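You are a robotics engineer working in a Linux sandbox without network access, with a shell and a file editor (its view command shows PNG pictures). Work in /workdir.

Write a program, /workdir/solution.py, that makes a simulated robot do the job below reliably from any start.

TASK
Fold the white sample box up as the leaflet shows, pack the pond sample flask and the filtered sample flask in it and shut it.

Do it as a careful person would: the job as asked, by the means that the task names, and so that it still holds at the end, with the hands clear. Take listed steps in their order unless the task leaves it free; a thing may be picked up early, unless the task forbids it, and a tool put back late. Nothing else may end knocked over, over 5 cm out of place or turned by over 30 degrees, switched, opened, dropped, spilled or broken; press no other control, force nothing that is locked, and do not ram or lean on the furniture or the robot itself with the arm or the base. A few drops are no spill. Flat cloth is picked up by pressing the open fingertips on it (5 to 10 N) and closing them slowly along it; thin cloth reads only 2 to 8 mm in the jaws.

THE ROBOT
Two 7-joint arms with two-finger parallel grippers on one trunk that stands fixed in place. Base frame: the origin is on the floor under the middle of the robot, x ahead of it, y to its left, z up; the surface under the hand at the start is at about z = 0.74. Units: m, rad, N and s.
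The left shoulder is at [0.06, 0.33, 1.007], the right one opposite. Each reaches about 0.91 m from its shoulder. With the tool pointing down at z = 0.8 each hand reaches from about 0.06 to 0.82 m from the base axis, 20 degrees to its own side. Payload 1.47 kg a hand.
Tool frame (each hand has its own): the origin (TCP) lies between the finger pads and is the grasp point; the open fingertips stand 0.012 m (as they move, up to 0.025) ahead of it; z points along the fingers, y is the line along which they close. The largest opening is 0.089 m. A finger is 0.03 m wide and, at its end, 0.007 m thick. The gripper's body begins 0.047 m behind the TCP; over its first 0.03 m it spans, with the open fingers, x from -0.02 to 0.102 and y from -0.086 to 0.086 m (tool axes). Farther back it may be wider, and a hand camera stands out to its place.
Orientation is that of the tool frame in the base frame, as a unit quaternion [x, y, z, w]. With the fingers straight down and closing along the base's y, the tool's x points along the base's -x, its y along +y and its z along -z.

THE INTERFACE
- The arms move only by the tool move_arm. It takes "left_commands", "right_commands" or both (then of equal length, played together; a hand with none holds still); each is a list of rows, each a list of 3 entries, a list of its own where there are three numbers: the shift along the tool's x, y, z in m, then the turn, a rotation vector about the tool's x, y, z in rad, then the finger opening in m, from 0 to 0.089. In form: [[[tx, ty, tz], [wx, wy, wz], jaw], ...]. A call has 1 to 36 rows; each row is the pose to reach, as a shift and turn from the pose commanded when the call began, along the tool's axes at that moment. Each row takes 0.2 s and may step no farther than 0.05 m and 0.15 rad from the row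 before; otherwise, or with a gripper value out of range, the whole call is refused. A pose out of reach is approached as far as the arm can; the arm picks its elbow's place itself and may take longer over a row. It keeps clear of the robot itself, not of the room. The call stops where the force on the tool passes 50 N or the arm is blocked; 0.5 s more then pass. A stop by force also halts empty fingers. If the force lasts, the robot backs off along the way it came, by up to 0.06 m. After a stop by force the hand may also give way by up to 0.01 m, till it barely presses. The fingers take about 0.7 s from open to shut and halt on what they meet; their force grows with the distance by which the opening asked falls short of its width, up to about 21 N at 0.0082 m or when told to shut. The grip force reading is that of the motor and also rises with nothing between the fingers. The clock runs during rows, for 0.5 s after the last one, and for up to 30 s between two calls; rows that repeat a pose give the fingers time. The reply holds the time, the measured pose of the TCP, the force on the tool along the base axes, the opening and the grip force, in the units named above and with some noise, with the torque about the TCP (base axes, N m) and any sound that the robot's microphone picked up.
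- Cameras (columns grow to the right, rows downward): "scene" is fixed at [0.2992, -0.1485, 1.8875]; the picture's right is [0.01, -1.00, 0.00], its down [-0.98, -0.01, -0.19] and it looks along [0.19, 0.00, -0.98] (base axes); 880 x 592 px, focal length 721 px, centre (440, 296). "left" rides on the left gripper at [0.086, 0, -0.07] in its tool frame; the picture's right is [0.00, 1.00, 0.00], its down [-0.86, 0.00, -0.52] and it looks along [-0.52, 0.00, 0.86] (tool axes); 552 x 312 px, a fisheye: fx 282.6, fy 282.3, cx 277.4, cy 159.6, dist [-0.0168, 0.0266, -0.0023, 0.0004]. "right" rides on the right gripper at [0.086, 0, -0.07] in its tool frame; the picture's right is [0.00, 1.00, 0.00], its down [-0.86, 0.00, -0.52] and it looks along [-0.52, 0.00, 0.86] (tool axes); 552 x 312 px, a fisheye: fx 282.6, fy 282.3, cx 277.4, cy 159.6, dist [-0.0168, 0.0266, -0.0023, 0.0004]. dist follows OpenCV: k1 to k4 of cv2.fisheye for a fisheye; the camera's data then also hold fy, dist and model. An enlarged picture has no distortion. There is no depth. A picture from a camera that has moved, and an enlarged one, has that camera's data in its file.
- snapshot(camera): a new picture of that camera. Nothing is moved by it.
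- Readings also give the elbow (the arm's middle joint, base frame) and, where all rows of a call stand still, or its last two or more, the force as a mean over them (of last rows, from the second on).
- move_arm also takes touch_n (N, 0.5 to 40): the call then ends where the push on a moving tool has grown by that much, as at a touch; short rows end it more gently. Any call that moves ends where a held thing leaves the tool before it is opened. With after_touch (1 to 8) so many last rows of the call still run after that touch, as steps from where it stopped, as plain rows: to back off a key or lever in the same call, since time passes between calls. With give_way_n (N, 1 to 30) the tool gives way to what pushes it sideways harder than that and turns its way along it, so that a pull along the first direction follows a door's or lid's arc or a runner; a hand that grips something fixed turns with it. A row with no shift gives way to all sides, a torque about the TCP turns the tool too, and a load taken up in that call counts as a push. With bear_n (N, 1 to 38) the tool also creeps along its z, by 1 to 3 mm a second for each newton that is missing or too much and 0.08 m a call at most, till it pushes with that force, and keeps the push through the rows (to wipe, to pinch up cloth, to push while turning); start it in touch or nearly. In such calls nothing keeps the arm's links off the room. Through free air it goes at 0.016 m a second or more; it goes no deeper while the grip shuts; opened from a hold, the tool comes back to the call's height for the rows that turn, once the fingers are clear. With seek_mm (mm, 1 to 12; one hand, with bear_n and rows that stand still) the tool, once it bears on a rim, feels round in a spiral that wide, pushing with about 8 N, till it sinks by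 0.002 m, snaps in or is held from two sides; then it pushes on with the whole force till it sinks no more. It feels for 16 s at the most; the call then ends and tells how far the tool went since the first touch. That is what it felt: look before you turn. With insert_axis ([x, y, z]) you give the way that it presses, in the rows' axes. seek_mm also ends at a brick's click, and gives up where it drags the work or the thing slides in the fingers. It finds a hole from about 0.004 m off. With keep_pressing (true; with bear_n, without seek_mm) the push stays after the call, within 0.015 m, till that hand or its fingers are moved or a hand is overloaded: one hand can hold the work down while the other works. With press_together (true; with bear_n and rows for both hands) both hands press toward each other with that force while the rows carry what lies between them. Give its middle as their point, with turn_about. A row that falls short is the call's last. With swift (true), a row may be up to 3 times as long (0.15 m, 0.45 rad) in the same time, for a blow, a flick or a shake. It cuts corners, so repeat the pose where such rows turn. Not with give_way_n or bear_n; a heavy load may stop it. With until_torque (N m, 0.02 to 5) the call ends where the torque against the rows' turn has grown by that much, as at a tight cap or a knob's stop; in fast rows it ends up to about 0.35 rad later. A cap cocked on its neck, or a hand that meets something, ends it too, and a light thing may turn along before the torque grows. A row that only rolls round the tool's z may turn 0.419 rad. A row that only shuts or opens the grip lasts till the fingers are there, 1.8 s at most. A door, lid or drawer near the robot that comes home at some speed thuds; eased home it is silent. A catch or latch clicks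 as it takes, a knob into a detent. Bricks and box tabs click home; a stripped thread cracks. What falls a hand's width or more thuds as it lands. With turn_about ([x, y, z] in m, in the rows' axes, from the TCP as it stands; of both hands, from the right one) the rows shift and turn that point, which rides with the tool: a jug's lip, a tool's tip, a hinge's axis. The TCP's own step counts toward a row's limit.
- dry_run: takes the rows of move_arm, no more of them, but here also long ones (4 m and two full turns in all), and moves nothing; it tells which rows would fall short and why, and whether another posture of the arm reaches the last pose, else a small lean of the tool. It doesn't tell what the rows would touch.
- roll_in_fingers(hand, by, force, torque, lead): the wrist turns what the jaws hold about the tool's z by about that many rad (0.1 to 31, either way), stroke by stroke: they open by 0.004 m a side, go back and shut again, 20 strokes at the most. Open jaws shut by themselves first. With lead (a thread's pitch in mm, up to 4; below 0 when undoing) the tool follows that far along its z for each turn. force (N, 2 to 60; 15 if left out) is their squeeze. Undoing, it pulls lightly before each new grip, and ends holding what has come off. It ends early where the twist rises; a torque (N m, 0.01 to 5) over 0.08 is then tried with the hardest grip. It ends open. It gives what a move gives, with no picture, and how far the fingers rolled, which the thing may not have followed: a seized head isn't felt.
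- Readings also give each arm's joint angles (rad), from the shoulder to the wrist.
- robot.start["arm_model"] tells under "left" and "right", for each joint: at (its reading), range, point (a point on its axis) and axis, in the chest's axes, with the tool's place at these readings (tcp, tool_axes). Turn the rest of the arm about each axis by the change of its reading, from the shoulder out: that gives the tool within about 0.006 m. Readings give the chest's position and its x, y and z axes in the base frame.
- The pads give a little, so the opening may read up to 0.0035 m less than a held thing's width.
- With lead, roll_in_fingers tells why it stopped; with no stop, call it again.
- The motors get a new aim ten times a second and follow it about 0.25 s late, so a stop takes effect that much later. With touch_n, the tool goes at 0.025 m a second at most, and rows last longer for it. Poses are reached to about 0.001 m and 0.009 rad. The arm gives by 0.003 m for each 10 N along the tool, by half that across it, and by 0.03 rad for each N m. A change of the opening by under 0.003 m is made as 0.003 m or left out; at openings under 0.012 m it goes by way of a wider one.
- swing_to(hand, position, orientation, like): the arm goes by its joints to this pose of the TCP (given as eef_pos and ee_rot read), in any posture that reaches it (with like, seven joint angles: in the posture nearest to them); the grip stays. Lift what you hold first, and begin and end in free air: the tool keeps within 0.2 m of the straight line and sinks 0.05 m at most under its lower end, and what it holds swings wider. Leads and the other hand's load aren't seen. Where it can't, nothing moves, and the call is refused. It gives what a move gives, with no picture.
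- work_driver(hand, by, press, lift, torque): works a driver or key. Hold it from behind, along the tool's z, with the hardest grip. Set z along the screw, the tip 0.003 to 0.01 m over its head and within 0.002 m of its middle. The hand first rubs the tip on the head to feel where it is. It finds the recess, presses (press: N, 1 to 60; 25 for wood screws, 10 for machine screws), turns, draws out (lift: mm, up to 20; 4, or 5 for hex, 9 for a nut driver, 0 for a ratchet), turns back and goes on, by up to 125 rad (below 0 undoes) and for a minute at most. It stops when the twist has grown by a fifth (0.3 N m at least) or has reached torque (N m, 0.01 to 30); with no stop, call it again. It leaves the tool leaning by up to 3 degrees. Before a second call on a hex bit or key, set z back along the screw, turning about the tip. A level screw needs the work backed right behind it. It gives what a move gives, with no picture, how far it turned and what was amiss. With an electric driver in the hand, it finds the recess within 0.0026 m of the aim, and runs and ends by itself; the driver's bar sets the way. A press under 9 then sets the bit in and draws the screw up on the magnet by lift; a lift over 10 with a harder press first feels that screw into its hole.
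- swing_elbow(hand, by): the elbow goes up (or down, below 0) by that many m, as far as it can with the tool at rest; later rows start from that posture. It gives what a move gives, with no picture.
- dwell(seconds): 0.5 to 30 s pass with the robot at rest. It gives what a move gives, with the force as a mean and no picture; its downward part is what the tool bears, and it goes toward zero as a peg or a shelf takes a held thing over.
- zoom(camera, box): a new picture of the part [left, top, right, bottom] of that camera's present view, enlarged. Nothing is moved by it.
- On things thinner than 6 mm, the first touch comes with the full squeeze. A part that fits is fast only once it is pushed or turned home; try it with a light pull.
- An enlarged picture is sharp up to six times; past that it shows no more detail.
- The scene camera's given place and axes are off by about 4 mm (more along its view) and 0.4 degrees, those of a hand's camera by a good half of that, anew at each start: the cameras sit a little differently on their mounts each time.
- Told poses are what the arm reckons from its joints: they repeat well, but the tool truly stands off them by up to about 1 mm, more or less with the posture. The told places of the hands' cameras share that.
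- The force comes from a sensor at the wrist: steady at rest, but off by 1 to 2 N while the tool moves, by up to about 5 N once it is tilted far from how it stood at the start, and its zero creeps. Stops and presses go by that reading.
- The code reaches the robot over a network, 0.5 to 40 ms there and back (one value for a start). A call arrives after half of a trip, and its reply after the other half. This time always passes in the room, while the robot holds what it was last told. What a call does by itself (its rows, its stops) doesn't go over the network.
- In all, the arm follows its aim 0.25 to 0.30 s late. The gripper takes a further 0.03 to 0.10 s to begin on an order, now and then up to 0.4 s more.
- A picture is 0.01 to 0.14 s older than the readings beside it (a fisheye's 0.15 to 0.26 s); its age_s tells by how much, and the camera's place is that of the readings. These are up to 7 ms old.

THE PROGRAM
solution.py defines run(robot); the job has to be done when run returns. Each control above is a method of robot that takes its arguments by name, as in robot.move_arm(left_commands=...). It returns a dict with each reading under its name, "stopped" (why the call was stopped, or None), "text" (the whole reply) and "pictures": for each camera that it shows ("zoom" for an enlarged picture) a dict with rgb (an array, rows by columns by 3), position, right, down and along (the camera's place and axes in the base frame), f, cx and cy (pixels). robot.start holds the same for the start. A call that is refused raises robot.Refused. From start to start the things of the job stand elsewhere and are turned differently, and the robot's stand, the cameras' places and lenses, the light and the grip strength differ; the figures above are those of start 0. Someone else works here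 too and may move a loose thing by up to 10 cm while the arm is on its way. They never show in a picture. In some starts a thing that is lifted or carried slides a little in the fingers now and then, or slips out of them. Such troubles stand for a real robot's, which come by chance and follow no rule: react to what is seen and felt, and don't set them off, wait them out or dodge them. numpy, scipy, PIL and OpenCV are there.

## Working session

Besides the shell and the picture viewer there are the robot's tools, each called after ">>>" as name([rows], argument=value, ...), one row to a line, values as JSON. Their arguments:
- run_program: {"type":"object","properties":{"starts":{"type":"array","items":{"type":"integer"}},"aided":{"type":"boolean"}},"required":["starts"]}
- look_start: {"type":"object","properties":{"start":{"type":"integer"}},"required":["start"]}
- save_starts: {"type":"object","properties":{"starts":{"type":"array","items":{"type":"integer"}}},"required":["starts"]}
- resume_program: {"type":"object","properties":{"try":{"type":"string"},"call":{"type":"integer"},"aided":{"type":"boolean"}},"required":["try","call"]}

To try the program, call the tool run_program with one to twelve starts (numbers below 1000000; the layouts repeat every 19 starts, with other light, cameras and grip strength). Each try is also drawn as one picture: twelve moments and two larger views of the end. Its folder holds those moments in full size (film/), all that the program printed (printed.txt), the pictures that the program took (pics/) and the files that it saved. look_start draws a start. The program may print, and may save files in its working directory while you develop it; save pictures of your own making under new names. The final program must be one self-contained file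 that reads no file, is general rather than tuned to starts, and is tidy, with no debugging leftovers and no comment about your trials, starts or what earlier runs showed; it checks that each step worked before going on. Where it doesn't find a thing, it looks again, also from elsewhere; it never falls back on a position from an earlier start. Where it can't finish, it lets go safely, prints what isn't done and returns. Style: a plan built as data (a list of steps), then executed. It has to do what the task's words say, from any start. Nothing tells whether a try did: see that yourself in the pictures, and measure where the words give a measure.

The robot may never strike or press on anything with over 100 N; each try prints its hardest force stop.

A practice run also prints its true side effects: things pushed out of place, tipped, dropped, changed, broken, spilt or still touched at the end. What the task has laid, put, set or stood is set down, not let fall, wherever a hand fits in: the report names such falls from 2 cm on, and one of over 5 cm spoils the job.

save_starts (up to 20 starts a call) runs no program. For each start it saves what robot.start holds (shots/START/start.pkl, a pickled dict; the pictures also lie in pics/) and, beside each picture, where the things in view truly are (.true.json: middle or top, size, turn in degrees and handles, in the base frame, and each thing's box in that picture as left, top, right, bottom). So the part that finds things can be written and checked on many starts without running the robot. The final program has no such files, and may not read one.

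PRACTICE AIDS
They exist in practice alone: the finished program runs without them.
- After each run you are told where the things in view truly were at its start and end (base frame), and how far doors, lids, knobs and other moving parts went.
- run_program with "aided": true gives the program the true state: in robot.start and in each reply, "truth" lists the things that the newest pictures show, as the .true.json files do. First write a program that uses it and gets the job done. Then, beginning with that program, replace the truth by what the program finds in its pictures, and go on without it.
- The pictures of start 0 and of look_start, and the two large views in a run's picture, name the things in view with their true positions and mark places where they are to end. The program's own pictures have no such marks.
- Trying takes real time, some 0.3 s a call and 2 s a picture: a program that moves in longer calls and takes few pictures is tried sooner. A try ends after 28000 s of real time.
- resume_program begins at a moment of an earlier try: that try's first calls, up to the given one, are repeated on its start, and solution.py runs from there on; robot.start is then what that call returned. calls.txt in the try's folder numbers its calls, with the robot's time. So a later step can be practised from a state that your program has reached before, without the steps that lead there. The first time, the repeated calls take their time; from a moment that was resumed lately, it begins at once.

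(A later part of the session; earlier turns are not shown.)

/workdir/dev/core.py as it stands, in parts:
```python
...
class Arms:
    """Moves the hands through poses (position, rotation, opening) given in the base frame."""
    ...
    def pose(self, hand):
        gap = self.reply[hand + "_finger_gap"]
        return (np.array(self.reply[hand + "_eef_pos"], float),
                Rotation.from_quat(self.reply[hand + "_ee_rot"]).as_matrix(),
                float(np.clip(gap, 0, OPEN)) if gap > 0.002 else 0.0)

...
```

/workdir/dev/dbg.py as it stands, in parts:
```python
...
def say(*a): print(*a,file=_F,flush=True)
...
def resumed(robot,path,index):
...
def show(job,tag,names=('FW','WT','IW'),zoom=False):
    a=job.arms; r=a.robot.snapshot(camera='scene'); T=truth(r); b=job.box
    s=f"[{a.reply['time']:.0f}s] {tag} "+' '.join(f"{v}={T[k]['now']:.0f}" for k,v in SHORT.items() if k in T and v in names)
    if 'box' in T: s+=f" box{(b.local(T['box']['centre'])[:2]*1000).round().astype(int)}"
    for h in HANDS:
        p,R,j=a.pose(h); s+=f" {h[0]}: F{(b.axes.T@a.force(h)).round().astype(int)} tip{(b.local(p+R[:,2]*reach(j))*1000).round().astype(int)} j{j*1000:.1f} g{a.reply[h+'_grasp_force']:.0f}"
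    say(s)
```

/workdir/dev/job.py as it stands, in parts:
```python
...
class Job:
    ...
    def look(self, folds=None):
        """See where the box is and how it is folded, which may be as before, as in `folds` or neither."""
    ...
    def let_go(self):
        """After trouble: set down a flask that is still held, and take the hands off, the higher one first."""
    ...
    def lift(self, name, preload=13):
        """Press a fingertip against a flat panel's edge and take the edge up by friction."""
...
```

```bash
cd /workdir; cat dev/dbg.py mk.sh dev/t13.py; for s in 0 3 9 13 18 21; do echo "== $s"; cat runs/073_start$s/printed.txt | cut -c1-200 | head -30; done
```

```text
# ---------------------------------------------------------------- development only
import pickle
np.set_printoptions(precision=4,suppress=True,linewidth=200)
LOG=[]; _F=open('trace.txt','w'); NOW=['']
def say(*a): print(*a,file=_F,flush=True)
SHORT={'right side':'RS','left side':'LS','right front ear':'RFE','left front ear':'LFE','right back ear':'RBE','left back ear':'LBE','front wall':'FW','wall top':'WT','inner wall':'IW','back wall':'BW','lid':'LID','lid flap':'FL','right lid wing':'RW','left lid wing':'LW'}
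NAMES={k.replace('right','near').replace('left','far').replace('lid flap','flap').replace('lid wing','wing'):k for k in SHORT}
def truth(r): return {t['name'].replace('white sample box','box').replace('box ',''):t for t in r.get('truth',[])}
def _boxpts(lo,hi,d=.007):
    g=[np.linspace(a,b,max(2,int((b-a)/d)+2)) for a,b in zip(lo,hi)]
    P=np.stack(np.meshgrid(*g,indexing='ij'),-1); m=np.ones(P.shape[:3],bool); m[1:-1,1:-1,1:-1]=False
    return P[m]
def _cyl(r,z0,z1):
    a,z=np.meshgrid(np.linspace(0,6.28,36),np.arange(z0,z1,.008)); return np.c_[r*np.cos(a).ravel(),r*np.sin(a).ravel(),z.ravel()]
_BODY=np.vstack([_boxpts([-.035,-.052,-.15],[.035,.052,-.047]),_cyl(.04,-.18,-.15),_cyl(.048,-.29,-.18),_boxpts([.076,-.014,-.098],[.108,.014,-.065]),_boxpts([-.062,-.02,-.118],[-.035,.02,-.082]),np.linspace([.035,0,-.12],[.086,0,-.085],10)])
def hand_points(pose):
    p,R,j=pose; t=reach(j); P=[_BODY]
    ky,kz=np.interp(j,[0,.04,.089],[.053,.07,.086]),np.interp(j,[0,.04,.089],[-.04,-.048,-.068])
    for s in (1,-1):
        F=[_boxpts([-.015,j/2,t-.04],[.015,j/2+.007,t]),_boxpts([-.012,j/2,t-.045],[.012,j/2+.014,t-.01])]
        F+=[np.linspace([x,j/2+.016,t-.043],[x,ky,kz+.003],10) for x in (-.012,0,.012)]+[np.linspace([x,.05,-.08],[x,ky,kz],8) for x in (-.012,0,.012)]
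        P.append(np.vstack(F)*[1,s,1])
    return np.vstack(P)@R.T+p
_move=Arms.move
def _dbg_move(self,ways,*a,**kw):
    n=max(len(w) for w in ways.values()); best=(9,0)
    for i in sorted(set(np.linspace(0,n-1,min(n,8)).astype(int))):
        ps={h:(ways[h][min(i,len(ways[h])-1)] if h in ways else self.pose(h)) for h in HANDS}
        if np.linalg.norm(ps['left'][0]-ps['right'][0])<.35:
            best=min(best,(cKDTree(hand_points(ps['left'])).query(hand_points(ps['right']),distance_upper_bound=.05)[0].min(),i))
    if best[0]<.012 and 'touch_n' not in kw: say(f'   !! hands {best[0]*1000:.0f} mm apart at {best[1]}/{n}')
    why=_move(self,ways,*a,**kw)
    if 'held thing' in str(self.reply['stopped']): say('   held thing left')
    if self.reply.get('heard'): say('   heard',self.reply['heard'])
    if why and 'as was asked' not in why: say(f"   [{self.reply['time']:.0f}s] stop:",list(ways),why[:200],[(self.reply[h+'_joint angles'],self.reply[h+'_eef_pos'],self.reply[h+'_wrist_force']) for h in HANDS])
    return why
Arms.move=_dbg_move
_init=Arms.__init__
TRUTH={}
def _dbg_init(self,robot):
    if 'arm_model' not in robot.start: robot.start['arm_model']=pickle.load(open('/workdir/shots/0/start.pkl','rb'))['arm_model']
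    _init(self,robot)
Arms.__init__=_dbg_init
def _take(self,*hands):
    self.arms.wait(.5); out=[]; TRUTH.clear()
    for h in hands or HANDS:
        r=self.arms.robot.snapshot(camera=h); TRUTH.update(truth(r)); pic=r['pictures'][h]
        LOG.append(dict(pic,rgb=cv2.imencode('.png',pic['rgb'])[1],hand=h,tag=NOW[0],truth=r.get('truth'),pose=self.arms.pose(h),mount=self.mounts[h]))
        out.append(View(pic,h,self.arms.pose(h),self.mounts[h]))
    return out
Eyes.take=_take
_look=Job.look
def _dbg_look(job,folds=None):
    old=job.box; _look(job,folds); b=job.box; T=TRUTH
    LOG[-1]['seen']=LOG[-2]['seen']=(b.origin,b.yaw,b.folds); LOG[-1]['old']=LOG[-2]['old']=(old.origin,old.yaw,old.folds,folds)
    s=f"[{job.arms.reply['time']:.0f}s] #{len(LOG)-2} {NOW[0][:26]} @{b.origin[0]:.3f},{b.origin[1]:.3f},{b.yaw%360:.0f} "+' '.join(f"{SHORT[k]}={b.folds[n]:.0f}" for n,k in NAMES.items() if abs(b.folds[n]-old.folds[n])>3)
    if 'box' in T:
        e=(b.origin-T['box']['centre'])[:2]*1000; ey=wrap(b.yaw-T['box']['yaw'])
        if max(abs(e))>1.9 or abs(ey)>1: s+=f' ERR {e.round(1)} {ey:.1f}'
    bad=[f"{SHORT[k]} {b.folds[n]:.0f} is {T[k]['now']:.0f}" for n,k in NAMES.items() if k in T and abs(T[k]['now']-b.folds[n])>6]
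    say(s+(' WRONG '+', '.join(bad) if bad else ''))
Job.look=_dbg_look
_sight=Job.sight
def _dbg_sight(job,view,name,spot,within):
    ok=_sight(job,view,name,spot,within); t=TRUTH.get(name)
    if not ok: say(f'   #{len(LOG)-1} no',name,t and t['centre'])
    elif t:
        c,y=job.flasks[name]; e=np.linalg.norm((c-t['centre'])[:2])
        if e>.005 or abs(wrap(y-t['yaw']))>8 or t['tilt']: say(f'   #{len(LOG)-1} FLASK ERR',name,c,y,t['centre'],t['yaw'],t['tilt'])
    return ok
Job.sight=_dbg_sight
_carry_out=carry_out
def carry_out(job,step):
    NOW[0]=step.text; _carry_out(job,step)
    if step is PLAN[2]: say('edge',round(job.edge,3),{n[:4]:(c[:2].round(3),y) for n,(c,y) in job.flasks.items()},[(m[:3]*1000).round(1) for m in job.eyes.mounts.values()])
_print=print
def print(*a,**k):
    if 'file' not in k: _print(*a,file=_F,flush=True)
    _print(*a,**k)
_run=run
def run(robot):
    try: _run(robot)
    finally: pickle.dump(LOG,open('log.pkl','wb'))
def resumed(robot,path,index):
    import re as _re
    L=pickle.load(open(f'/workdir/runs/{path}/log.pkl','rb')); j=Job(robot); t=open(f'/workdir/runs/{path}/trace.txt').read()
    j.edge=float(_re.search(r'edge ([.\d]+)',t).group(1)); j.box=Box(*[p for p in L[:index+2] if 'seen' in p][-1]['seen'])
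    j.eyes.mounts={p['hand']:p['mount'] for p in L[:index+2]}
    for p in L[:index+2]:
        for t in p['truth'] or []:
            if t['name'] in FLASKS: j.flasks[t['name']]=np.r_[t['centre'][:2],TABLE],t['yaw']
    return j
def show(job,tag,names=('FW','WT','IW'),zoom=False):
    a=job.arms; r=a.robot.snapshot(camera='scene'); T=truth(r); b=job.box
    s=f"[{a.reply['time']:.0f}s] {tag} "+' '.join(f"{v}={T[k]['now']:.0f}" for k,v in SHORT.items() if k in T and v in names)
    if 'box' in T: s+=f" box{(b.local(T['box']['centre'])[:2]*1000).round().astype(int)}"
    for h in HANDS:
        p,R,j=a.pose(h); s+=f" {h[0]}: F{(b.axes.T@a.force(h)).round().astype(int)} tip{(b.local(p+R[:,2]*reach(j))*1000).round().astype(int)} j{j*1000:.1f} g{a.reply[h+'_grasp_force']:.0f}"
    say(s)
#!/bin/sh
# mk.sh extra-parts...   (after core, model, eyes, job)
cd /workdir; cat dev/core.py dev/model.py dev/eyes.py dev/job.py $(for p in "$@"; do echo dev/$p.py; done) > solution.py; python3 -m py_compile solution.py
_follow=Arms.follow
def run(robot):
    j=resumed(robot,'069_start18',40); a=j.arms
    def follow(self,ways,**kw):
        _follow(self,ways,**kw); show(j,f"{list(ways)[0][0]}{len(list(ways.values())[0])}")
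    Arms.follow=follow
    try: j.roll_front()
    except Trouble as e: say(e); j.let_go()
    Arms.follow=_follow; j.look(LATCHED)
== 0
Trying to lift the far side: a move was cut short (stopped in row 4 (left hand): the force on the tool passed its limit at 50 N (the readings are from after the stop); the commanded pose is now the me
The box is folded and shut, with both flasks in it.
== 3
The box is folded and shut, with both flasks in it.
== 9
Trying to lift the near wing: a move was cut short (stopped in row 3 (right hand): the force on the tool passed its limit at 50 N (the readings are from after the stop); the commanded pose is now the 
The box is folded and shut, with both flasks in it.
== 13
The box is folded and shut, with both flasks in it.
== 18
The box is folded and shut, with both flasks in it.
== 21
The box is folded and shut, with both flasks in it.
```

```bash
cd /workdir; for s in 0 9 3; do echo "== $s"; cut -c1-420 runs/073_start$s/trace.txt; done
```

```text
== 0
[15s] #0 find the box and the table @0.473,-0.165,196  ERR [1.4 2.7] -0.4
[75s] #12 find the box and the table @0.472,-0.168,196 
[85s] #15 find the pond sample flask @0.471,-0.168,196 
   #17 no filtered sample flask [0.662, -0.021, 0.749]
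   #18 no filtered sample flask [0.662, -0.021, 0.749]
[103s] #20 find the filtered sample f @0.472,-0.168,196 
edge 0.335 {'pond': (array([0.606, 0.138]), 294), 'filt': (array([ 0.662, -0.022]), 108)} [array([-0. ,  2.5, -1.7]), array([ 2. , -0.2, -0.7])]
[132s] #22 lay the blank square at th @0.453,-0.190,180 
   [143s] stop: ['left'] stopped in row 4 (left hand): the force on the tool passed its limit at 50 N (the readings are from after the stop); the commanded pose is now the measured one [([0.63, 0.648, 0.328, 1.904, 0.155, 0.321, 2.286], [0.4104, -0.1829, 0.771], [-0.7, 1.8, 1.7]), ([0.243, 0.609, 0.005, 1.815, -0.007, 0.717, 1.834], [0.6134, -0.1904, 0.7637], [0.2, -0.3, 0.1])]
Trying to lift the far side: a move was cut short (stopped in row 4 (left hand): the force on the tool passed its limit at 50 N (the readings are from after the stop); the commanded pose is now the measured one).
[154s] #24 lift the far side @0.449,-0.194,180 LS=3
[192s] #26 lift the far side @0.450,-0.196,180 LS=24
   !! hands 10 mm apart at 17/18
   !! hands 11 mm apart at 0/12
[228s] #28 fold up the far side @0.451,-0.198,180 LS=83
[267s] #30 lift the near side @0.455,-0.201,180 RS=25
   !! hands 12 mm apart at 17/18
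[304s] #32 fold up the near side @0.458,-0.204,181 RS=83
[371s] #34 turn in the front ears @0.458,-0.204,181 RS=79 RFE=89 LFE=89
[440s] #36 turn in the back ears @0.461,-0.207,181 RBE=88 LBE=88
[479s] #38 lift the inner wall @0.463,-0.208,182 IW=19
   heard click, click
[551s] #40 fold the front wall up and @0.468,-0.209,181 RS=89 LS=88 FW=90 WT=86 IW=94
[571s] #42 make room for the lid @0.437,-0.061,180 RBE=83 LBE=84
   !! hands 10 mm apart at 7/14
[606s] #44 lift the flap @0.438,-0.063,180 FL=24
[642s] #46 fold up the flap @0.438,-0.066,180 FL=66
[686s] #48 lift the near wing @0.443,-0.069,180 RW=26
[726s] #50 fold up the near wing @0.445,-0.071,180 RW=89
[766s] #52 lift the far wing @0.446,-0.074,180 LW=23
[806s] #54 fold up the far wing @0.447,-0.076,180 LW=93
[841s] #56 lift the lid @0.448,-0.079,179 BW=17 FL=68
[880s] #58 fold up the back wall @0.450,-0.080,179 RBE=88 LBE=88 BW=42
[920s] #63 pack the pond sample flask @0.450,-0.080,179 
[957s] #68 pack the filtered sample f @0.450,-0.081,179 
[1006s] #70 tuck in the wings and the  @0.450,-0.080,179 BW=87 LID=92 FL=89 LW=88
The box is folded and shut, with both flasks in it.
== 9
[16s] #0 find the box and the table @0.422,-0.185,213  ERR [-0.5  2.8] -0.1
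[71s] #12 find the box and the table @0.422,-0.188,213 
[81s] #15 find the pond sample flask @0.422,-0.188,213 
[91s] #18 find the filtered sample f @0.422,-0.188,213 
edge 0.285 {'pond': (array([0.624, 0.024]), 72), 'filt': (array([0.404, 0.074]), 54)} [array([0.9, 2.3, 0.4]), array([ 0.8,  0.7, -6.5])]
[126s] #24 lay the flasks out of the  @0.422,-0.188,213 
[154s] #26 lay the blank square at th @0.412,-0.190,180 
[192s] #28 lift the far side @0.413,-0.193,180 LS=23
   !! hands 11 mm apart at 17/18
[227s] #30 fold up the far side @0.414,-0.195,180 LS=84 LFE=-7 LBE=-7
[266s] #32 lift the near side @0.418,-0.199,180 RS=24
   !! hands 12 mm apart at 17/18
[302s] #34 fold up the near side @0.420,-0.202,181 RS=84
[367s] #36 turn in the front ears @0.421,-0.201,181 RS=81 LS=81 RFE=89 LFE=88
[433s] #38 turn in the back ears @0.421,-0.202,180 RBE=87 LBE=88
[471s] #40 lift the inner wall @0.422,-0.203,181 IW=19
   heard click, click
[538s] #42 fold the front wall up and @0.428,-0.206,180 RS=89 LS=88 FW=90 WT=86 IW=94
[558s] #44 make room for the lid @0.446,-0.059,180 
   !! hands 10 mm apart at 7/14
[595s] #46 lift the flap @0.447,-0.061,180 FL=23
[635s] #48 fold up the flap @0.447,-0.063,180 FL=65
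   [654s] stop: ['right'] stopped in row 3 (right hand): the force on the tool passed its limit at 50 N (the readings are from after the stop); the commanded pose is now the measured one [([0.661, 0.922, 0.288, 1.431, 0.157, 0.482, 0.674], [0.4914, -0.2441, 0.7668], [0.7, 2.4, 2.2]), ([0.74, -0.272, -0.668, 2.997, -0.449, 0.4, 2.072], [0.307, -0.2784, 0.7641], [-1.8, 1.7, 3.5])]
Trying to lift the near wing: a move was cut short (stopped in row 3 (right hand): the force on the tool passed its limit at 50 N (the readings are from after the stop); the commanded pose is now the measured one).
[667s] #50 lift the near wing @0.453,-0.065,181 RW=6
[713s] #52 lift the near wing @0.457,-0.067,181 RW=22
[754s] #54 fold up the near wing @0.459,-0.070,181 RW=90
[796s] #56 lift the far wing @0.460,-0.073,181 LW=23
[838s] #58 fold up the far wing @0.461,-0.075,181 LW=93
[875s] #60 lift the lid @0.462,-0.076,180 BW=15 FL=69
[913s] #62 fold up the back wall @0.463,-0.079,180 RBE=88 BW=42 FL=64
[947s] #67 pack the pond sample flask @0.463,-0.079,180 FL=67
[983s] #72 pack the filtered sample f @0.463,-0.079,180 
[1027s] #74 tuck in the wings and the  @0.464,-0.079,180 BW=88 LID=92 FL=89 LW=88
The box is folded and shut, with both flasks in it.
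== 3
[18s] #0 find the box and the table @0.535,-0.103,143 
[76s] #12 find the box and the table @0.536,-0.103,142 
[85s] #15 find the pond sample flask @0.536,-0.103,142 
[94s] #18 find the filtered sample f @0.536,-0.103,142 
edge 0.336 {'pond': (array([0.624, 0.15 ]), 198), 'filt': (array([0.412, 0.08 ]), 90)} [array([1.7, 3.5, 0.6]), array([2.6, 1.9, 0.9])]
[130s] #24 lay the flasks out of the  @0.536,-0.103,142 
[167s] #26 lay the blank square at th @0.454,-0.190,180 
[203s] #28 lift the far side @0.454,-0.193,180 LS=5 LFE=-3
[240s] #30 lift the far side @0.455,-0.195,180 LS=24
   !! hands 12 mm apart at 17/18
[277s] #32 fold up the far side @0.456,-0.197,180 LS=84 LFE=-5 LBE=-5
[318s] #34 lift the near side @0.461,-0.200,180 RS=25
   !! hands 12 mm apart at 17/18
[354s] #36 fold up the near side @0.463,-0.203,181 RS=83
[419s] #38 turn in the front ears @0.464,-0.203,181 RS=79 LS=80 RFE=89 LFE=89
[487s] #40 turn in the back ears @0.463,-0.204,180 RBE=88 LBE=87
[525s] #42 lift the inner wall @0.466,-0.204,181 IW=20
   heard click, click
[595s] #44 fold the front wall up and @0.470,-0.206,180 RS=89 LS=89 FW=90 WT=86 IW=94
[614s] #46 make room for the lid @0.437,-0.060,180 RBE=84
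   !! hands 10 mm apart at 7/14
[648s] #48 lift the flap @0.437,-0.063,180 FL=24
[686s] #50 fold up the flap @0.438,-0.065,180 FL=67
[730s] #52 lift the near wing @0.442,-0.067,180 RW=27
[773s] #54 fold up the near wing @0.444,-0.070,180 RW=90
[816s] #56 lift the far wing @0.445,-0.073,180 LW=24
[860s] #58 fold up the far wing @0.447,-0.075,180 LW=93
[896s] #60 lift the lid @0.448,-0.078,179 BW=15
[934s] #62 fold up the back wall @0.449,-0.080,179 BW=42 FL=64
[975s] #67 pack the pond sample flask @0.449,-0.080,179 FL=67
[1014s] #72 pack the filtered sample f @0.449,-0.080,179 
[1061s] #74 tuck in the wings and the  @0.449,-0.079,179 BW=89 LID=92 FL=89 LW=88
The box is folded and shut, with both flasks in it.
```

```bash
cd /workdir; for s in 13 18 21; do echo "== $s"; cut -c1-200 runs/073_start$s/trace.txt; done; ls runs/073_start0; head -5 runs/073_start0/calls.txt
```

```text
== 13
[16s] #0 find the box and the table @0.593,-0.147,193  ERR [ 2.9 -1.5] -0.5
[80s] #12 find the box and the table @0.591,-0.146,193 
[90s] #15 find the pond sample flask @0.591,-0.146,193 
[100s] #18 find the filtered sample f @0.591,-0.146,193 
edge 0.386 {'pond': (array([0.466, 0.214]), 60), 'filt': (array([0.708, 0.106]), 342)} [array([1.4, 1.6, 2. ]), array([ 0.4, -0.6,  1.7])]
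[129s] #20 lay the blank square at th @0.502,-0.161,180 
[167s] #22 lift the far side @0.503,-0.164,179 LS=24
[205s] #24 fold up the far side @0.505,-0.165,179 LS=83
[244s] #26 lift the near side @0.508,-0.168,179 RS=25
   !! hands 12 mm apart at 17/18
[282s] #28 fold up the near side @0.511,-0.170,180 RS=82
[351s] #30 turn in the front ears @0.512,-0.170,180 LS=79 RFE=89 LFE=88
[418s] #32 turn in the back ears @0.514,-0.172,180 RBE=91 LBE=88
[459s] #34 lift the inner wall @0.517,-0.173,180 IW=19
   heard click, click
[529s] #36 fold the front wall up and @0.523,-0.176,180 RS=89 LS=88 FW=90 WT=86 IW=94
[551s] #38 make room for the lid @0.487,-0.030,180 
   !! hands 10 mm apart at 7/14
[591s] #40 lift the flap @0.488,-0.032,180 FL=24
[632s] #42 fold up the flap @0.489,-0.035,180 FL=65
[677s] #44 lift the near wing @0.493,-0.037,180 RW=24
[720s] #46 fold up the near wing @0.495,-0.039,180 RW=90
[764s] #48 lift the far wing @0.496,-0.042,180 LW=22
[808s] #50 fold up the far wing @0.497,-0.044,180 LW=92
[844s] #52 lift the lid @0.498,-0.046,179 BW=16 FL=69
[883s] #54 fold up the back wall @0.500,-0.047,179 BW=42 FL=65
[921s] #59 pack the pond sample flask @0.500,-0.047,179 
[961s] #64 pack the filtered sample f @0.500,-0.048,179 
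[1008s] #66 tuck in the wings and the  @0.500,-0.048,179 BW=88 LID=92 FL=89 LW=88
The box is folded and shut, with both flasks in it.
== 18
[14s] #0 find the box and the table @0.617,-0.217,183 
[79s] #12 find the box and the table @0.616,-0.219,183 
[91s] #15 find the pond sample flask @0.616,-0.218,183 
[102s] #18 find the filtered sample f @0.616,-0.218,183 
edge 0.386 {'pond': (array([0.5  , 0.156]), 264), 'filt': (array([0.7  , 0.104]), 36)} [array([-0.7,  1.7, -5.7]), array([-0.2, -0.4, -3.1])]
[133s] #20 lay the blank square at th @0.501,-0.161,180 
[169s] #22 lift the far side @0.502,-0.164,180 LS=6 WRONG LS 6 is 0
[206s] #24 lift the far side @0.503,-0.166,179 
[242s] #26 lift the far side @0.504,-0.169,179 LS=23
   !! hands 12 mm apart at 17/18
[279s] #28 fold up the far side @0.506,-0.171,179 LS=83
[319s] #30 lift the near side @0.510,-0.173,179 RS=25
   !! hands 11 mm apart at 17/18
[356s] #32 fold up the near side @0.513,-0.176,180 RS=83
[423s] #34 turn in the front ears @0.513,-0.176,180 RFE=88 LFE=92
[489s] #36 turn in the back ears @0.514,-0.176,181 RBE=88 LBE=87
[530s] #38 lift the inner wall @0.516,-0.177,181 IW=19
   heard click, click
[598s] #40 fold the front wall up and @0.522,-0.179,181 RS=89 LS=88 FW=90 WT=86 IW=94
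[622s] #42 make room for the lid @0.487,-0.031,180 
   !! hands 10 mm apart at 7/14
[660s] #44 lift the flap @0.488,-0.034,180 FL=25
[699s] #46 fold up the flap @0.489,-0.036,180 FL=66
[743s] #48 lift the near wing @0.493,-0.038,180 RW=25
[786s] #50 fold up the near wing @0.495,-0.041,180 RW=90
[828s] #52 lift the far wing @0.497,-0.045,180 LW=23
[870s] #54 fold up the far wing @0.498,-0.046,180 LW=93
[906s] #56 lift the lid @0.499,-0.049,179 BW=16
[944s] #58 fold up the back wall @0.500,-0.050,179 BW=42 FL=65
[979s] #63 pack the pond sample flask @0.500,-0.050,179 
[1015s] #68 pack the filtered sample f @0.501,-0.051,179 
[1062s] #70 tuck in the wings and the  @0.501,-0.050,179 RS=91 BW=89 LID=92 FL=89 LW=88
The box is folded and shut, with both flasks in it.
== 21
[13s] #0 find the box and the table @0.540,-0.271,5 
[66s] #12 find the box and the table @0.540,-0.271,5 
[75s] #15 find the pond sample flask @0.540,-0.271,5 
[85s] #18 find the filtered sample f @0.540,-0.271,5 
edge 0.286 {'pond': (array([0.468, 0.126]), 336), 'filt': (array([0.576, 0.114]), 138)} [array([ 0.8,  0.8, -0.5]), array([ 0.9, -1.1, -0.4])]
[117s] #20 lay the blank square at th @0.470,-0.284,19 
[153s] #22 lay the blank square at th @0.508,-0.130,93 
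[188s] #24 lay the blank square at th @0.411,-0.191,180 
[223s] #26 lift the far side @0.412,-0.194,180 LS=23
   !! hands 11 mm apart at 17/18
[259s] #28 fold up the far side @0.413,-0.196,180 LS=84 LFE=-6 LBE=-6
[299s] #30 lift the near side @0.418,-0.199,180 RS=24
[335s] #32 fold up the near side @0.420,-0.202,181 RS=83
[400s] #34 turn in the front ears @0.424,-0.202,181 RFE=92 LFE=87
[467s] #36 turn in the back ears @0.427,-0.205,181 LS=85 RBE=89 LBE=90
[505s] #38 lift the inner wall @0.428,-0.206,181 IW=19
   heard click, click
[571s] #40 fold the front wall up and @0.434,-0.207,181 RS=89 LS=89 FW=90 WT=86 IW=94
[590s] #42 make room for the lid @0.446,-0.060,181 
   !! hands 9 mm apart at 7/14
[624s] #44 lift the flap @0.448,-0.062,181 FL=23
[663s] #46 fold up the flap @0.448,-0.064,181 FL=65
[704s] #48 lift the near wing @0.452,-0.066,181 RW=23
[745s] #50 fold up the near wing @0.454,-0.069,181 RW=89
[784s] #52 lift the far wing @0.455,-0.073,181 LW=23
[824s] #54 fold up the far wing @0.457,-0.075,180 LW=94
[858s] #56 lift the lid @0.458,-0.078,180 BW=16 FL=69
[896s] #58 fold up the back wall @0.459,-0.079,180 RBE=89 BW=42
[932s] #63 pack the pond sample flask @0.459,-0.079,180 LBE=94
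[970s] #68 pack the filtered sample f @0.459,-0.079,180 LBE=89
[1017s] #70 tuck in the wings and the  @0.459,-0.079,180 BW=88 LID=93 FL=89 LW=88 WRONG LW 88 is 95
The box is folded and shut, with both flasks in it.
calls.txt
film
film.png
log.pkl
pics
printed.txt
solution.py
trace.txt
1 2.6 s swing_to
2 7.8 s swing_to
3 11.2 s move_arm
4 12.9 s move_arm
5 14.4 s move_arm
```

```bash
cd /workdir; awk '$2>130 && $2<156' runs/073_start0/calls.txt; echo; awk '$2>634 && $2<668' runs/073_start9/calls.txt; echo; awk '$2>133 && $2<245' runs/073_start18/calls.txt | tr '\n' ';'; cat dev/t12.py
```

```text
90 130.4 s move_arm
91 131.3 s move_arm
92 132.4 s dwell
93 132.4 s snapshot
94 132.4 s snapshot
95 135.1 s move_arm
96 137.0 s move_arm
97 138.8 s move_arm
98 140.7 s move_arm
99 142.0 s move_arm
100 143.3 s move_arm
101 145.4 s move_arm
102 147.4 s move_arm
103 150.9 s move_arm
104 152.6 s move_arm
105 153.4 s move_arm
106 154.4 s dwell
107 154.4 s snapshot
108 154.5 s snapshot

339 634.7 s dwell
340 634.7 s snapshot
341 634.7 s snapshot
342 640.7 s move_arm
343 642.6 s move_arm
344 644.6 s move_arm
345 646.4 s move_arm
346 647.7 s move_arm
347 650.3 s move_arm
348 651.2 s move_arm
349 652.4 s move_arm
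350 653.5 s move_arm
351 655.6 s move_arm
352 657.8 s move_arm
353 660.9 s move_arm
354 665.1 s move_arm
355 665.8 s move_arm
356 666.8 s dwell
357 666.9 s snapshot
358 666.9 s snapshot

85 133.2 s dwell;86 133.2 s snapshot;87 133.2 s snapshot;88 135.9 s move_arm;89 137.7 s move_arm;90 139.4 s move_arm;91 141.0 s move_arm;92 142.4 s move_arm;93 144.9 s move_arm;94 146.6 s move_arm;95 147.7 s move_arm;96 148.9 s move_arm;97 150.0 s move_arm;98 151.1 s move_arm;99 152.3 s move_arm;100 153.4 s move_arm;101 154.5 s move_arm;102 159.1 s move_arm;103 160.6 s move_arm;104 161.5 s move_arm;105 165.4 s move_arm;106 167.1 s move_arm;107 167.8 s move_arm;108 168.8 s dwell;109 168.8 s snapshot;110 168.8 s snapshot;111 172.3 s move_arm;112 174.2 s move_arm;113 175.9 s move_arm;114 177.7 s move_arm;115 179.0 s move_arm;116 181.5 s move_arm;117 183.2 s move_arm;118 184.4 s move_arm;119 185.5 s move_arm;120 186.6 s move_arm;121 187.8 s move_arm;122 188.9 s move_arm;123 190.0 s move_arm;124 191.2 s move_arm;125 195.7 s move_arm;126 198.0 s move_arm;127 199.1 s move_arm;128 202.2 s move_arm;129 203.9 s move_arm;130 204.6 s move_arm;131 205.6 s dwell;132 205.6 s snapshot;133 205.6 s snapshot;134 209.2 s move_arm;135 211.7 s move_arm;136 213.4 s move_arm;137 215.2 s move_arm;138 216.6 s move_arm;139 219.1 s move_arm;140 220.2 s move_arm;141 221.3 s move_arm;142 222.4 s move_arm;143 223.6 s move_arm;144 224.7 s move_arm;145 225.8 s move_arm;146 227.0 s move_arm;147 228.1 s move_arm;148 232.6 s move_arm;149 234.9 s move_arm;150 235.8 s move_arm;151 239.0 s move_arm;152 240.7 s move_arm;153 241.4 s move_arm;154 242.4 s dwell;155 242.4 s snapshot;156 242.4 s snapshot;def run(robot):
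    j=resumed(robot,'056_start13',56); name='pond sample flask'; a=j.arms; h='left'
    j.fallen.add(name); j.flasks[name]=np.array([.45,-.052,TABLE]),255
    def fl():
        T=truth(robot.snapshot(camera='left')); t=T.get(name); say(t and (j.box.local(t['centre']).round(3),t['yaw']),'box' in T and T['box']['centre'],a.force(h))
    c,yaw=j.flasks[name]
    for force,dx,dyaw in ((4,-.012,0),(8,-.012,15),(14,.012,15)):
        rot=attitude(across_heading(yaw+90)); mid=c+turn(UP,yaw)@[-.009,0,0]
        p=fingertip(mid+UP*.03,rot,jaw=.035)
        a.travel({h:p},TABLE+.13); fl()
        say(a.touch(h,-UP*.02))
        j.bear(h,force); fl()
        p=a.aim[h]
        a.follow({h:[(p[0]+j.box.along(dx,0)*t,turn(UP,dyaw*t)@p[1],p[2]) for t in span(0,1,.1)]},bear_n=force); fl()
        j.rise(h); fl()
        t=truth(robot.snapshot(camera='left'))[name]; c,yaw=np.r_[t['centre'][:2],TABLE],t['yaw']
```

```bash
cd /workdir; cat > dev/t14.py <<'EOF'
_follow=Arms.follow
CASE={'a':('073_start0',22,'far side'),'b':('073_start9',48,'near wing'),'c':('073_start18',20,'far side')}
def run(robot):
    t=robot.start['time']
    path,idx,name=CASE['a' if abs(t-132.4)<.3 else 'b' if t>600 else 'c']
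    j=resumed(robot,path,idx); a=j.arms
    def follow(self,ways,**kw):
        try: _follow(self,ways,**kw)
        finally:
            show(j,f"{list(ways)[0][0]}{len(list(ways.values())[0])} {list(kw)}",('LS','RW'))
            say('      q',[a.reply[h+'_joint angles'] for h in ways],[ (a.aim[h][0]-a.pose(h)[0]).round(4)*1000 for h in ways])
    Arms.follow=follow
    try: j.lift(name)
    except Trouble as e: say(e); j.let_go()
    Arms.follow=_follow; j.look({name:24})
EOF
./mk.sh dbg t14
```

```text
(no output)
```

>>> resume_program(try="073_start0", call=94, aided=true)

```text
start 0: the program ran to its end; ended at 171 s after 40 calls; force stops 0; side effects: none; picture: runs/074_start0/film.png
truly, at the start (base frame, m): white sample box middle [0.472, -0.168, 0.741], turned -164.0 degrees; pond sample flask middle [0.606, 0.139, 0.749], turned -68.0 degrees; white sample box inside top [0.473, -0.17, 0.743], turned -164.0 degrees; filtered sample flask middle [0.662, -0.021, 0.749], turned 106.0 degrees; white sample box right side middle [0.36, -0.2, 0.741], turned to -0.0 degrees (shut 90.0, open 0.0); white sample box right back ear middle [0.387, -0.294, 0.741], turned to 0.0 degrees (shut 90.0, open 0.0); white sample box back wall middle [0.5, -0.266, 0.741], turned to -0.0 degrees (shut 90.0, open 0.0); white sample box right front ear middle [0.334, -0.106, 0.741], turned to -0.0 degrees (shut 90.0, open 0.0); white sample box front wall middle [0.445, -0.071, 0.741], turned to -0.0 degrees (shut 90.0, open 0.0); white sample box right lid wing middle [0.426, -0.389, 0.741], turned to 0.0 degrees (shut 90.0, open 0.0); white sample box wall top middle [0.436, -0.039, 0.741], turned to -0.0 degrees (shut 90.0, open 0.0); white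 sample box lid middle [0.526, -0.358, 0.741], turned to -0.0 degrees (shut 90.0, open 0.0); white sample box left side middle [0.584, -0.137, 0.741], turned to -0.0 degrees (shut 90.0, open 0.0); white sample box left back ear middle [0.61, -0.231, 0.741], turned to 0.0 degrees (shut 90.0, open 0.0); white sample box inner wall middle [0.427, -0.008, 0.741], turned to -0.0 degrees (shut 90.0, open 0.0); white sample box left front ear middle [0.557, -0.043, 0.741], turned to -0.0 degrees (shut 90.0, open 0.0)
truly, at the end (base frame, m): white sample box middle [0.455, -0.192, 0.742], turned 180.0 degrees; pond sample flask middle [0.606, 0.139, 0.749], turned -68.0 degrees; white sample box inside top [0.455, -0.194, 0.743], turned 180.0 degrees; filtered sample flask middle [0.662, -0.021, 0.749], turned 106.0 degrees; white sample box wall top middle [0.455, -0.058, 0.742], turned to 0.0 degrees (shut 90.0, open 0.0); white sample box inner wall middle [0.455, -0.026, 0.742], turned to 0.0 degrees (shut 90.0, open 0.0); white sample box lid flap middle [0.453, -0.481, 0.742], turned to 0.0 degrees (shut 90.0, open 0.0); white sample box front wall middle [0.455, -0.091, 0.742], turned to 0.0 degrees (shut 90.0, open 0.0); white sample box lid middle [0.454, -0.389, 0.742], turned to -0.0 degrees (shut 90.0, open 0.0); white sample box left front ear middle [0.568, -0.095, 0.753], turned to 0.0 degrees (shut 90.0, open 0.0); white sample box left lid wing middle [0.558, -0.393, 0.742], turned to 0.0 degrees (shut 90.0, open 0.0); white sample box right lid wing middle [0.35, -0.392, 0.742], turned to 0.0 degrees (shut 90.0, open 0.0); white sample box right front ear middle [0.339, -0.094, 0.742], turned to 0.0 degrees (shut 90.0, open 0.0); white sample box back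 wall middle [0.454, -0.293, 0.742], turned to 0.0 degrees (shut 90.0, open 0.0); white sample box left side middle [0.568, -0.193, 0.753], turned to 23.8 degrees (shut 90.0, open 0.0); white sample box right side middle [0.338, -0.192, 0.742], turned to 0.1 degrees (shut 90.0, open 0.0)
truly, parts that move: white sample box right side turns from 90 (shut) to 0 (open) degrees: -0 at the start, -0 to 0.1 on the way, 0.1 at the end; white sample box right back ear turns from 90 (shut) to 0 (open) degrees: 0 at the start, 0 to 0.1 on the way, 0.1 at the end; white sample box back wall turns from 90 (shut) to 0 (open) degrees: -0 at the start, -0 to 0.1 on the way, 0 at the end; white sample box right front ear turns from 90 (shut) to 0 (open) degrees: -0 at the start, -0 to -0 on the way, 0 at the end; white sample box front wall turns from 90 (shut) to 0 (open) degrees: -0 at the start, -0 to -0 on the way, 0 at the end; white sample box right lid wing turns from 90 (shut) to 0 (open) degrees: 0 at the start, 0 to 0 on the way, 0 at the end; white sample box wall top turns from 90 (shut) to 0 (open) degrees: -0 at the start, -0 to -0 on the way, 0 at the end; white sample box lid turns from 90 (shut) to 0 (open) degrees: -0 at the start, -0 to -0 on the way, -0 at the end
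```

```bash
cd /workdir; cut -c1-230 runs/074_start0/trace.txt
```

```text
[135s] l6 [] LS=0 box[-1  0] l: F[ 1 -1  1] tip[ 46  -1 147] j0.0 g17 r: F[0 0 0] tip[-159   -1  146] j0.0 g12
      q [[0.572, 0.382, 0.38, 1.855, 0.162, 0.639, 2.349], [0.232, 0.384, 0.021, 1.703, -0.009, 1.056, 1.829]] [array([ 0.5, -0.5,  0.2]), array([ 0.8, -1.4, -0.1])]
[137s] l1 ['step'] LS=0 box[-1  0] l: F[ 1 -1  1] tip[44  1 17] j0.0 g16 r: F[0 0 0] tip[-160    0    7] j0.0 g12
      q [[0.62, 0.627, 0.337, 1.915, 0.152, 0.332, 2.297], [0.239, 0.595, 0.009, 1.81, -0.007, 0.738, 1.824]] [array([-0.6,  1.4, -0.4]), array([ 0. , -0.2,  0.8])]
[142s] l1 ['step'] LS=0 box[-2  1] l: F[ 2 -3  9] tip[43  3  8] j0.0 g15 r: F[0 0 0] tip[-160   -1   -1] j0.0 g12
      q [[0.627, 0.648, 0.332, 1.908, 0.152, 0.312, 2.292]] [array([-1.1,  1.9, -6. ])]
[144s] l10 ['bear_n', 'keep_pressing', 'insert_axis'] LS=0 box[-2  2] l: F[  7 -10  28] tip[42  4  8] j0.0 g15 r: F[0 0 0] tip[-160   -1    0] j0.0 g12
      q [[0.635, 0.651, 0.323, 1.902, 0.152, 0.309, 2.293]] [array([-1.8,  2.6, -5.7])]
[146s] r2 ['step'] LS=0 box[-3  2] l: F[  8 -10  30] tip[42  4  8] j0.0 g15 r: F[ 0 -1  3] tip[-157   -1   -1] j0.0 g12
      q [[0.241, 0.604, 0.007, 1.826, -0.005, 0.712, 1.824]] [array([ 0. , -0.6, -1.1])]
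[147s] r3 [] LS=0 box[-3  2] l: F[  8 -10  30] tip[42  4  8] j0.0 g15 r: F[-2  0  4] tip[-157   -1   -1] j0.0 g12
      q [[0.243, 0.6, 0.007, 1.833, -0.005, 0.705, 1.824]] [array([-1.4, -0.4, -2.3])]
[149s] r3 [] LS=0 box[-3  2] l: F[  8 -10  30] tip[42  4  8] j0.0 g15 r: F[-3  0  5] tip[-156   -1    0] j0.0 g12
      q [[0.243, 0.595, 0.007, 1.84, -0.005, 0.7, 1.826]] [array([-2.4, -0.4, -3.4])]
[150s] r3 [] LS=0 box[-3  3] l: F[  7 -10  30] tip[42  4  8] j0.0 g15 r: F[-3  1  6] tip[-154   -1   -1] j0.0 g12
      q [[0.244, 0.592, 0.005, 1.848, -0.007, 0.695, 1.827]] [array([-3.1, -0.2, -3.7])]
[151s] r3 [] LS=-0 box[-3  3] l: F[  7 -10  30] tip[42  4  8] j0.0 g15 r: F[-5  1  5] tip[-153   -1   -1] j0.0 g13
      q [[0.246, 0.588, 0.005, 1.855, -0.007, 0.688, 1.829]] [array([-4.1, -0.1, -4.2])]
[152s] r3 [] LS=-0 box[-3  3] l: F[  7 -10  30] tip[42  4  8] j0.0 g15 r: F[-8  0  4] tip[-153   -1   -1] j0.0 g12
      q [[0.248, 0.583, 0.003, 1.864, -0.007, 0.679, 1.831]] [array([-5.6, -0.1, -4.9])]
[153s] r3 [] LS=-0 box[-3  3] l: F[  7 -10  30] tip[42  4  8] j0.0 g15 r: F[-11   0   4] tip[-153   -1   -1] j0.0 g12
      q [[0.25, 0.579, 0.003, 1.873, -0.009, 0.668, 1.833]] [array([-7.2, -0.1, -5.7])]
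[155s] r3 [] LS=-0 box[-3  3] l: F[  7 -10  30] tip[42  4  8] j0.0 g15 r: F[-13   0   4] tip[-153   -1   -1] j0.0 g12
      q [[0.25, 0.576, 0.002, 1.88, -0.009, 0.661, 1.833]] [array([-8.8, -0.1, -6.5])]
[156s] r3 [] LS=0 box[-3  3] l: F[  8 -10  30] tip[42  4  8] j0.0 g15 r: F[-16   0   3] tip[-152   -1    0] j0.0 g12
      q [[0.251, 0.572, 0.002, 1.887, -0.009, 0.653, 1.834]] [array([-10.2,   0. ,  -7.7])]
[160s] r20 [] LS=55 box[-2  3] l: F[ 8 -9 30] tip[43  5  8] j0.0 g15 r: F[-11   2  10] tip[-126    0   47] j0.0 g12
      q [[0.262, 0.414, 0.0, 1.981, -0.007, 0.723, 1.841]] [array([-8.7,  0.9, -9. ])]
[162s] r1 ['step'] LS=24 RW=0 box[-2  3] l: F[ 8 -9 30] tip[42  5  8] j0.0 g15 r: F[0 0 1] tip[-157    0   42] j0.0 g11
      q [[0.248, 0.522, -0.002, 1.815, 0.002, 0.805, 1.817]] [array([0.3, 0.7, 0.8])]
[163s] l1 ['step'] LS=24 box[-2  2] l: F[ 1 -1  0] tip[43  1 18] j0.0 g16 r: F[0 0 0] tip[-157    0   42] j0.0 g12
      q [[0.628, 0.621, 0.328, 1.913, 0.164, 0.337, 2.288]] [array([ 0.7, -3.6, 19.5])]
[171s] #0  @0.454,-0.192,179 LS=23
```

>>> resume_program(try="073_start18", call=87, aided=true)

```text
start 18: the program ran to its end; ended at 169 s after 38 calls; force stops 0; side effects: none; picture: runs/075_start18/film.png
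truly, at the start (base frame, m): white sample box middle [0.616, -0.218, 0.741], turned -177.0 degrees; pond sample flask middle [0.501, 0.155, 0.749], turned -98.0 degrees; white sample box inside top [0.616, -0.22, 0.743], turned -177.0 degrees; filtered sample flask middle [0.7, 0.105, 0.749], turned 33.0 degrees; white sample box right side middle [0.5, -0.225, 0.741], turned to -0.0 degrees (shut 90.0, open 0.0); white sample box right front ear middle [0.495, -0.127, 0.741], turned to -0.0 degrees (shut 90.0, open 0.0); white sample box right back ear middle [0.506, -0.322, 0.741], turned to 0.0 degrees (shut 90.0, open 0.0); white sample box front wall middle [0.611, -0.117, 0.741], turned to -0.0 degrees (shut 90.0, open 0.0); white sample box back wall middle [0.622, -0.32, 0.741], turned to -0.0 degrees (shut 90.0, open 0.0); white sample box wall top middle [0.609, -0.084, 0.741], turned to -0.0 degrees (shut 90.0, open 0.0); white sample box inner wall middle [0.607, -0.052, 0.741], turned to -0.0 degrees (shut 90.0, open 0.0); white sample box right lid wing middle [0.524, -0.425, 0.741], turned to 0.0 degrees (shut 90.0, open 0.0); white sample box lid middle [0.627, -0.415, 0.741], turned to 0.0 degrees (shut 90.0, open 0.0); white sample box left side middle [0.732, -0.212, 0.741], turned to -0.0 degrees (shut 90.0, open 0.0); white sample box left front ear middle [0.727, -0.114, 0.741], turned to -0.0 degrees (shut 90.0, open 0.0); white sample box left back ear middle [0.738, -0.309, 0.741], turned to 0.0 degrees (shut 90.0, open 0.0)
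truly, at the end (base frame, m): white sample box middle [0.502, -0.163, 0.741], turned 179.0 degrees; pond sample flask middle [0.501, 0.155, 0.749], turned -98.0 degrees; white sample box inside top [0.502, -0.165, 0.743], turned 179.0 degrees; filtered sample flask middle [0.7, 0.105, 0.749], turned 33.0 degrees; white sample box wall top middle [0.504, -0.029, 0.742], turned to 0.0 degrees (shut 90.0, open 0.0); white sample box inner wall middle [0.504, 0.003, 0.742], turned to 0.0 degrees (shut 90.0, open 0.0); white sample box lid flap middle [0.499, -0.452, 0.742], turned to 0.0 degrees (shut 90.0, open 0.0); white sample box front wall middle [0.503, -0.062, 0.742], turned to 0.0 degrees (shut 90.0, open 0.0); white sample box lid middle [0.5, -0.361, 0.741], turned to -0.0 degrees (shut 90.0, open 0.0); white sample box left front ear middle [0.617, -0.067, 0.753], turned to 0.0 degrees (shut 90.0, open 0.0); white sample box left lid wing middle [0.604, -0.365, 0.742], turned to 0.0 degrees (shut 90.0, open 0.0); white sample box right lid wing middle [0.396, -0.363, 0.742], turned to 0.0 degrees (shut 90.0, open 0.0); white sample box right front ear middle [0.387, -0.065, 0.742], turned to 0.0 degrees (shut 90.0, open 0.0); white sample box back wall middle [0.501, -0.265, 0.741], turned to 0.0 degrees (shut 90.0, open 0.0); white sample box left side middle [0.616, -0.165, 0.753], turned to 23.3 degrees (shut 90.0, open 0.0); white sample box right side middle [0.386, -0.162, 0.742], turned to 0.1 degrees (shut 90.0, open 0.0)
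truly, parts that move: white sample box right side turns from 90 (shut) to 0 (open) degrees: -0 at the start, -0 to 0.1 on the way, 0.1 at the end; white sample box right front ear turns from 90 (shut) to 0 (open) degrees: -0 at the start, -0 to -0 on the way, 0 at the end; white sample box right back ear turns from 90 (shut) to 0 (open) degrees: 0 at the start, 0 to 0.1 on the way, 0.1 at the end; white sample box front wall turns from 90 (shut) to 0 (open) degrees: -0 at the start, -0 to -0 on the way, 0 at the end; white sample box back wall turns from 90 (shut) to 0 (open) degrees: -0 at the start, -0 to 0.1 on the way, 0 at the end; white sample box wall top turns from 90 (shut) to 0 (open) degrees: -0 at the start, -0 to -0 on the way, 0 at the end; white sample box inner wall turns from 90 (shut) to 0 (open) degrees: -0 at the start, -0 to -0 on the way, 0 at the end; white sample box right lid wing turns from 90 (shut) to 0 (open) degrees: 0 at the start, 0 to 0 on the way, 0 at the end
```

>>> resume_program(try="073_start9", call=341, aided=true)

```text
start 9: the program ran to its end; ended at 677 s after 44 calls; force stops 0; side effects: none; picture: runs/076_start9/film.png
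truly, at the start (base frame, m): white sample box middle [0.422, -0.188, 0.741], turned -147.0 degrees; pond sample flask middle [0.624, 0.024, 0.749], turned 70.0 degrees; white sample box inside top [0.423, -0.189, 0.743], turned -147.0 degrees; filtered sample flask middle [0.406, 0.077, 0.749], turned 51.0 degrees; white sample box lid middle [0.529, -0.354, 0.741], turned to -0.0 degrees (shut 90.0, open 0.0); white sample box left lid wing middle [0.618, -0.3, 0.741], turned to 0.0 degrees (shut 90.0, open 0.0); white sample box back wall middle [0.477, -0.273, 0.741], turned to -0.0 degrees (shut 90.0, open 0.0); white sample box left back ear middle [0.573, -0.208, 0.741], turned to 0.0 degrees (shut 90.0, open 0.0); white sample box left front ear middle [0.467, -0.043, 0.741], turned to -0.0 degrees (shut 90.0, open 0.0); white sample box lid flap middle [0.578, -0.431, 0.741], turned to -0.0 degrees (shut 90.0, open 0.0); white sample box right lid wing middle [0.443, -0.413, 0.741], turned to 0.0 degrees (shut 90.0, open 0.0); white sample box right back ear middle [0.378, -0.333, 0.741], turned to 0.0 degrees (shut 90.0, open 0.0); white sample box inner wall middle [0.332, -0.048, 0.741], turned to -0.0 degrees (shut 90.0, open 0.0); white sample box wall top middle [0.35, -0.075, 0.741], turned to -0.0 degrees (shut 90.0, open 0.0); white sample box left side middle [0.52, -0.125, 0.741], turned to -0.0 degrees (shut 90.0, open 0.0); white sample box front wall middle [0.368, -0.103, 0.741], turned to -0.0 degrees (shut 90.0, open 0.0)
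truly, at the end (base frame, m): white sample box middle [0.451, -0.066, 0.741], turned 180.0 degrees; pond sample flask middle [0.624, 0.024, 0.749], turned 70.0 degrees; white sample box inside top [0.451, -0.067, 0.743], turned 180.0 degrees; filtered sample flask middle [0.388, 0.147, 0.749], turned 0.0 degrees; white sample box wall top middle [0.451, 0.003, 0.801], turned to 84.9 degrees (shut 90.0, open 0.0); white sample box inner wall middle [0.451, -0.001, 0.772], turned to 94.4 degrees (shut 90.0, open 0.0); white sample box front wall middle [0.451, 0.006, 0.771], turned to 89.5 degrees (shut 90.0, open 0.0); white sample box lid flap middle [0.451, -0.339, 0.764], turned to 65.7 degrees (shut 90.0, open 0.0); white sample box right front ear middle [0.394, 0.003, 0.772], turned to 89.6 degrees (shut 90.0, open 0.0); white sample box left front ear middle [0.509, 0.003, 0.771], turned to 89.6 degrees (shut 90.0, open 0.0); white sample box right side middle [0.364, -0.066, 0.771], turned to 89.0 degrees (shut 90.0, open 0.0); white sample box left side middle [0.538, -0.066, 0.771], turned to 89.2 degrees (shut 90.0, open 0.0); white sample box lid middle [0.451, -0.263, 0.741], turned to 0.0 degrees (shut 90.0, open 0.0); white sample box right back ear middle [0.393, -0.136, 0.772], turned to 86.2 degrees (shut 90.0, open 0.0); white sample box left back ear middle [0.509, -0.136, 0.771], turned to 86.5 degrees (shut 90.0, open 0.0); white sample box right lid wing middle [0.349, -0.266, 0.75], turned to 24.0 degrees (shut 90.0, open 0.0)
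truly, parts that move: white sample box lid turns from 90 (shut) to 0 (open) degrees: -0 at the start, -0.3 to 0.6 on the way, 0 at the end; white sample box left lid wing turns from 90 (shut) to 0 (open) degrees: 0 at the start, 0 to 0.6 on the way, 0.6 at the end; white sample box back wall turns from 90 (shut) to 0 (open) degrees: -0 at the start, -1.2 to 0.3 on the way, -0 at the end; white sample box left back ear turns from 90 (shut) to 0 (open) degrees: 0 at the start, -18.4 to 146.6 on the way, 86.5 at the end; white sample box left front ear turns from 90 (shut) to 0 (open) degrees: -0 at the start, -18.4 to 146.3 on the way, 89.6 at the end; white sample box lid flap turns from 90 (shut) to 0 (open) degrees: -0 at the start, -0 to 112.6 on the way, 65.7 at the end; white sample box right lid wing turns from 90 (shut) to 0 (open) degrees: 0 at the start, 0 to 55 on the way, 24 at the end; white sample box right back ear turns from 90 (shut) to 0 (open) degrees: 0 at the start, -14.7 to 146.2 on the way, 86.2 at the end
```

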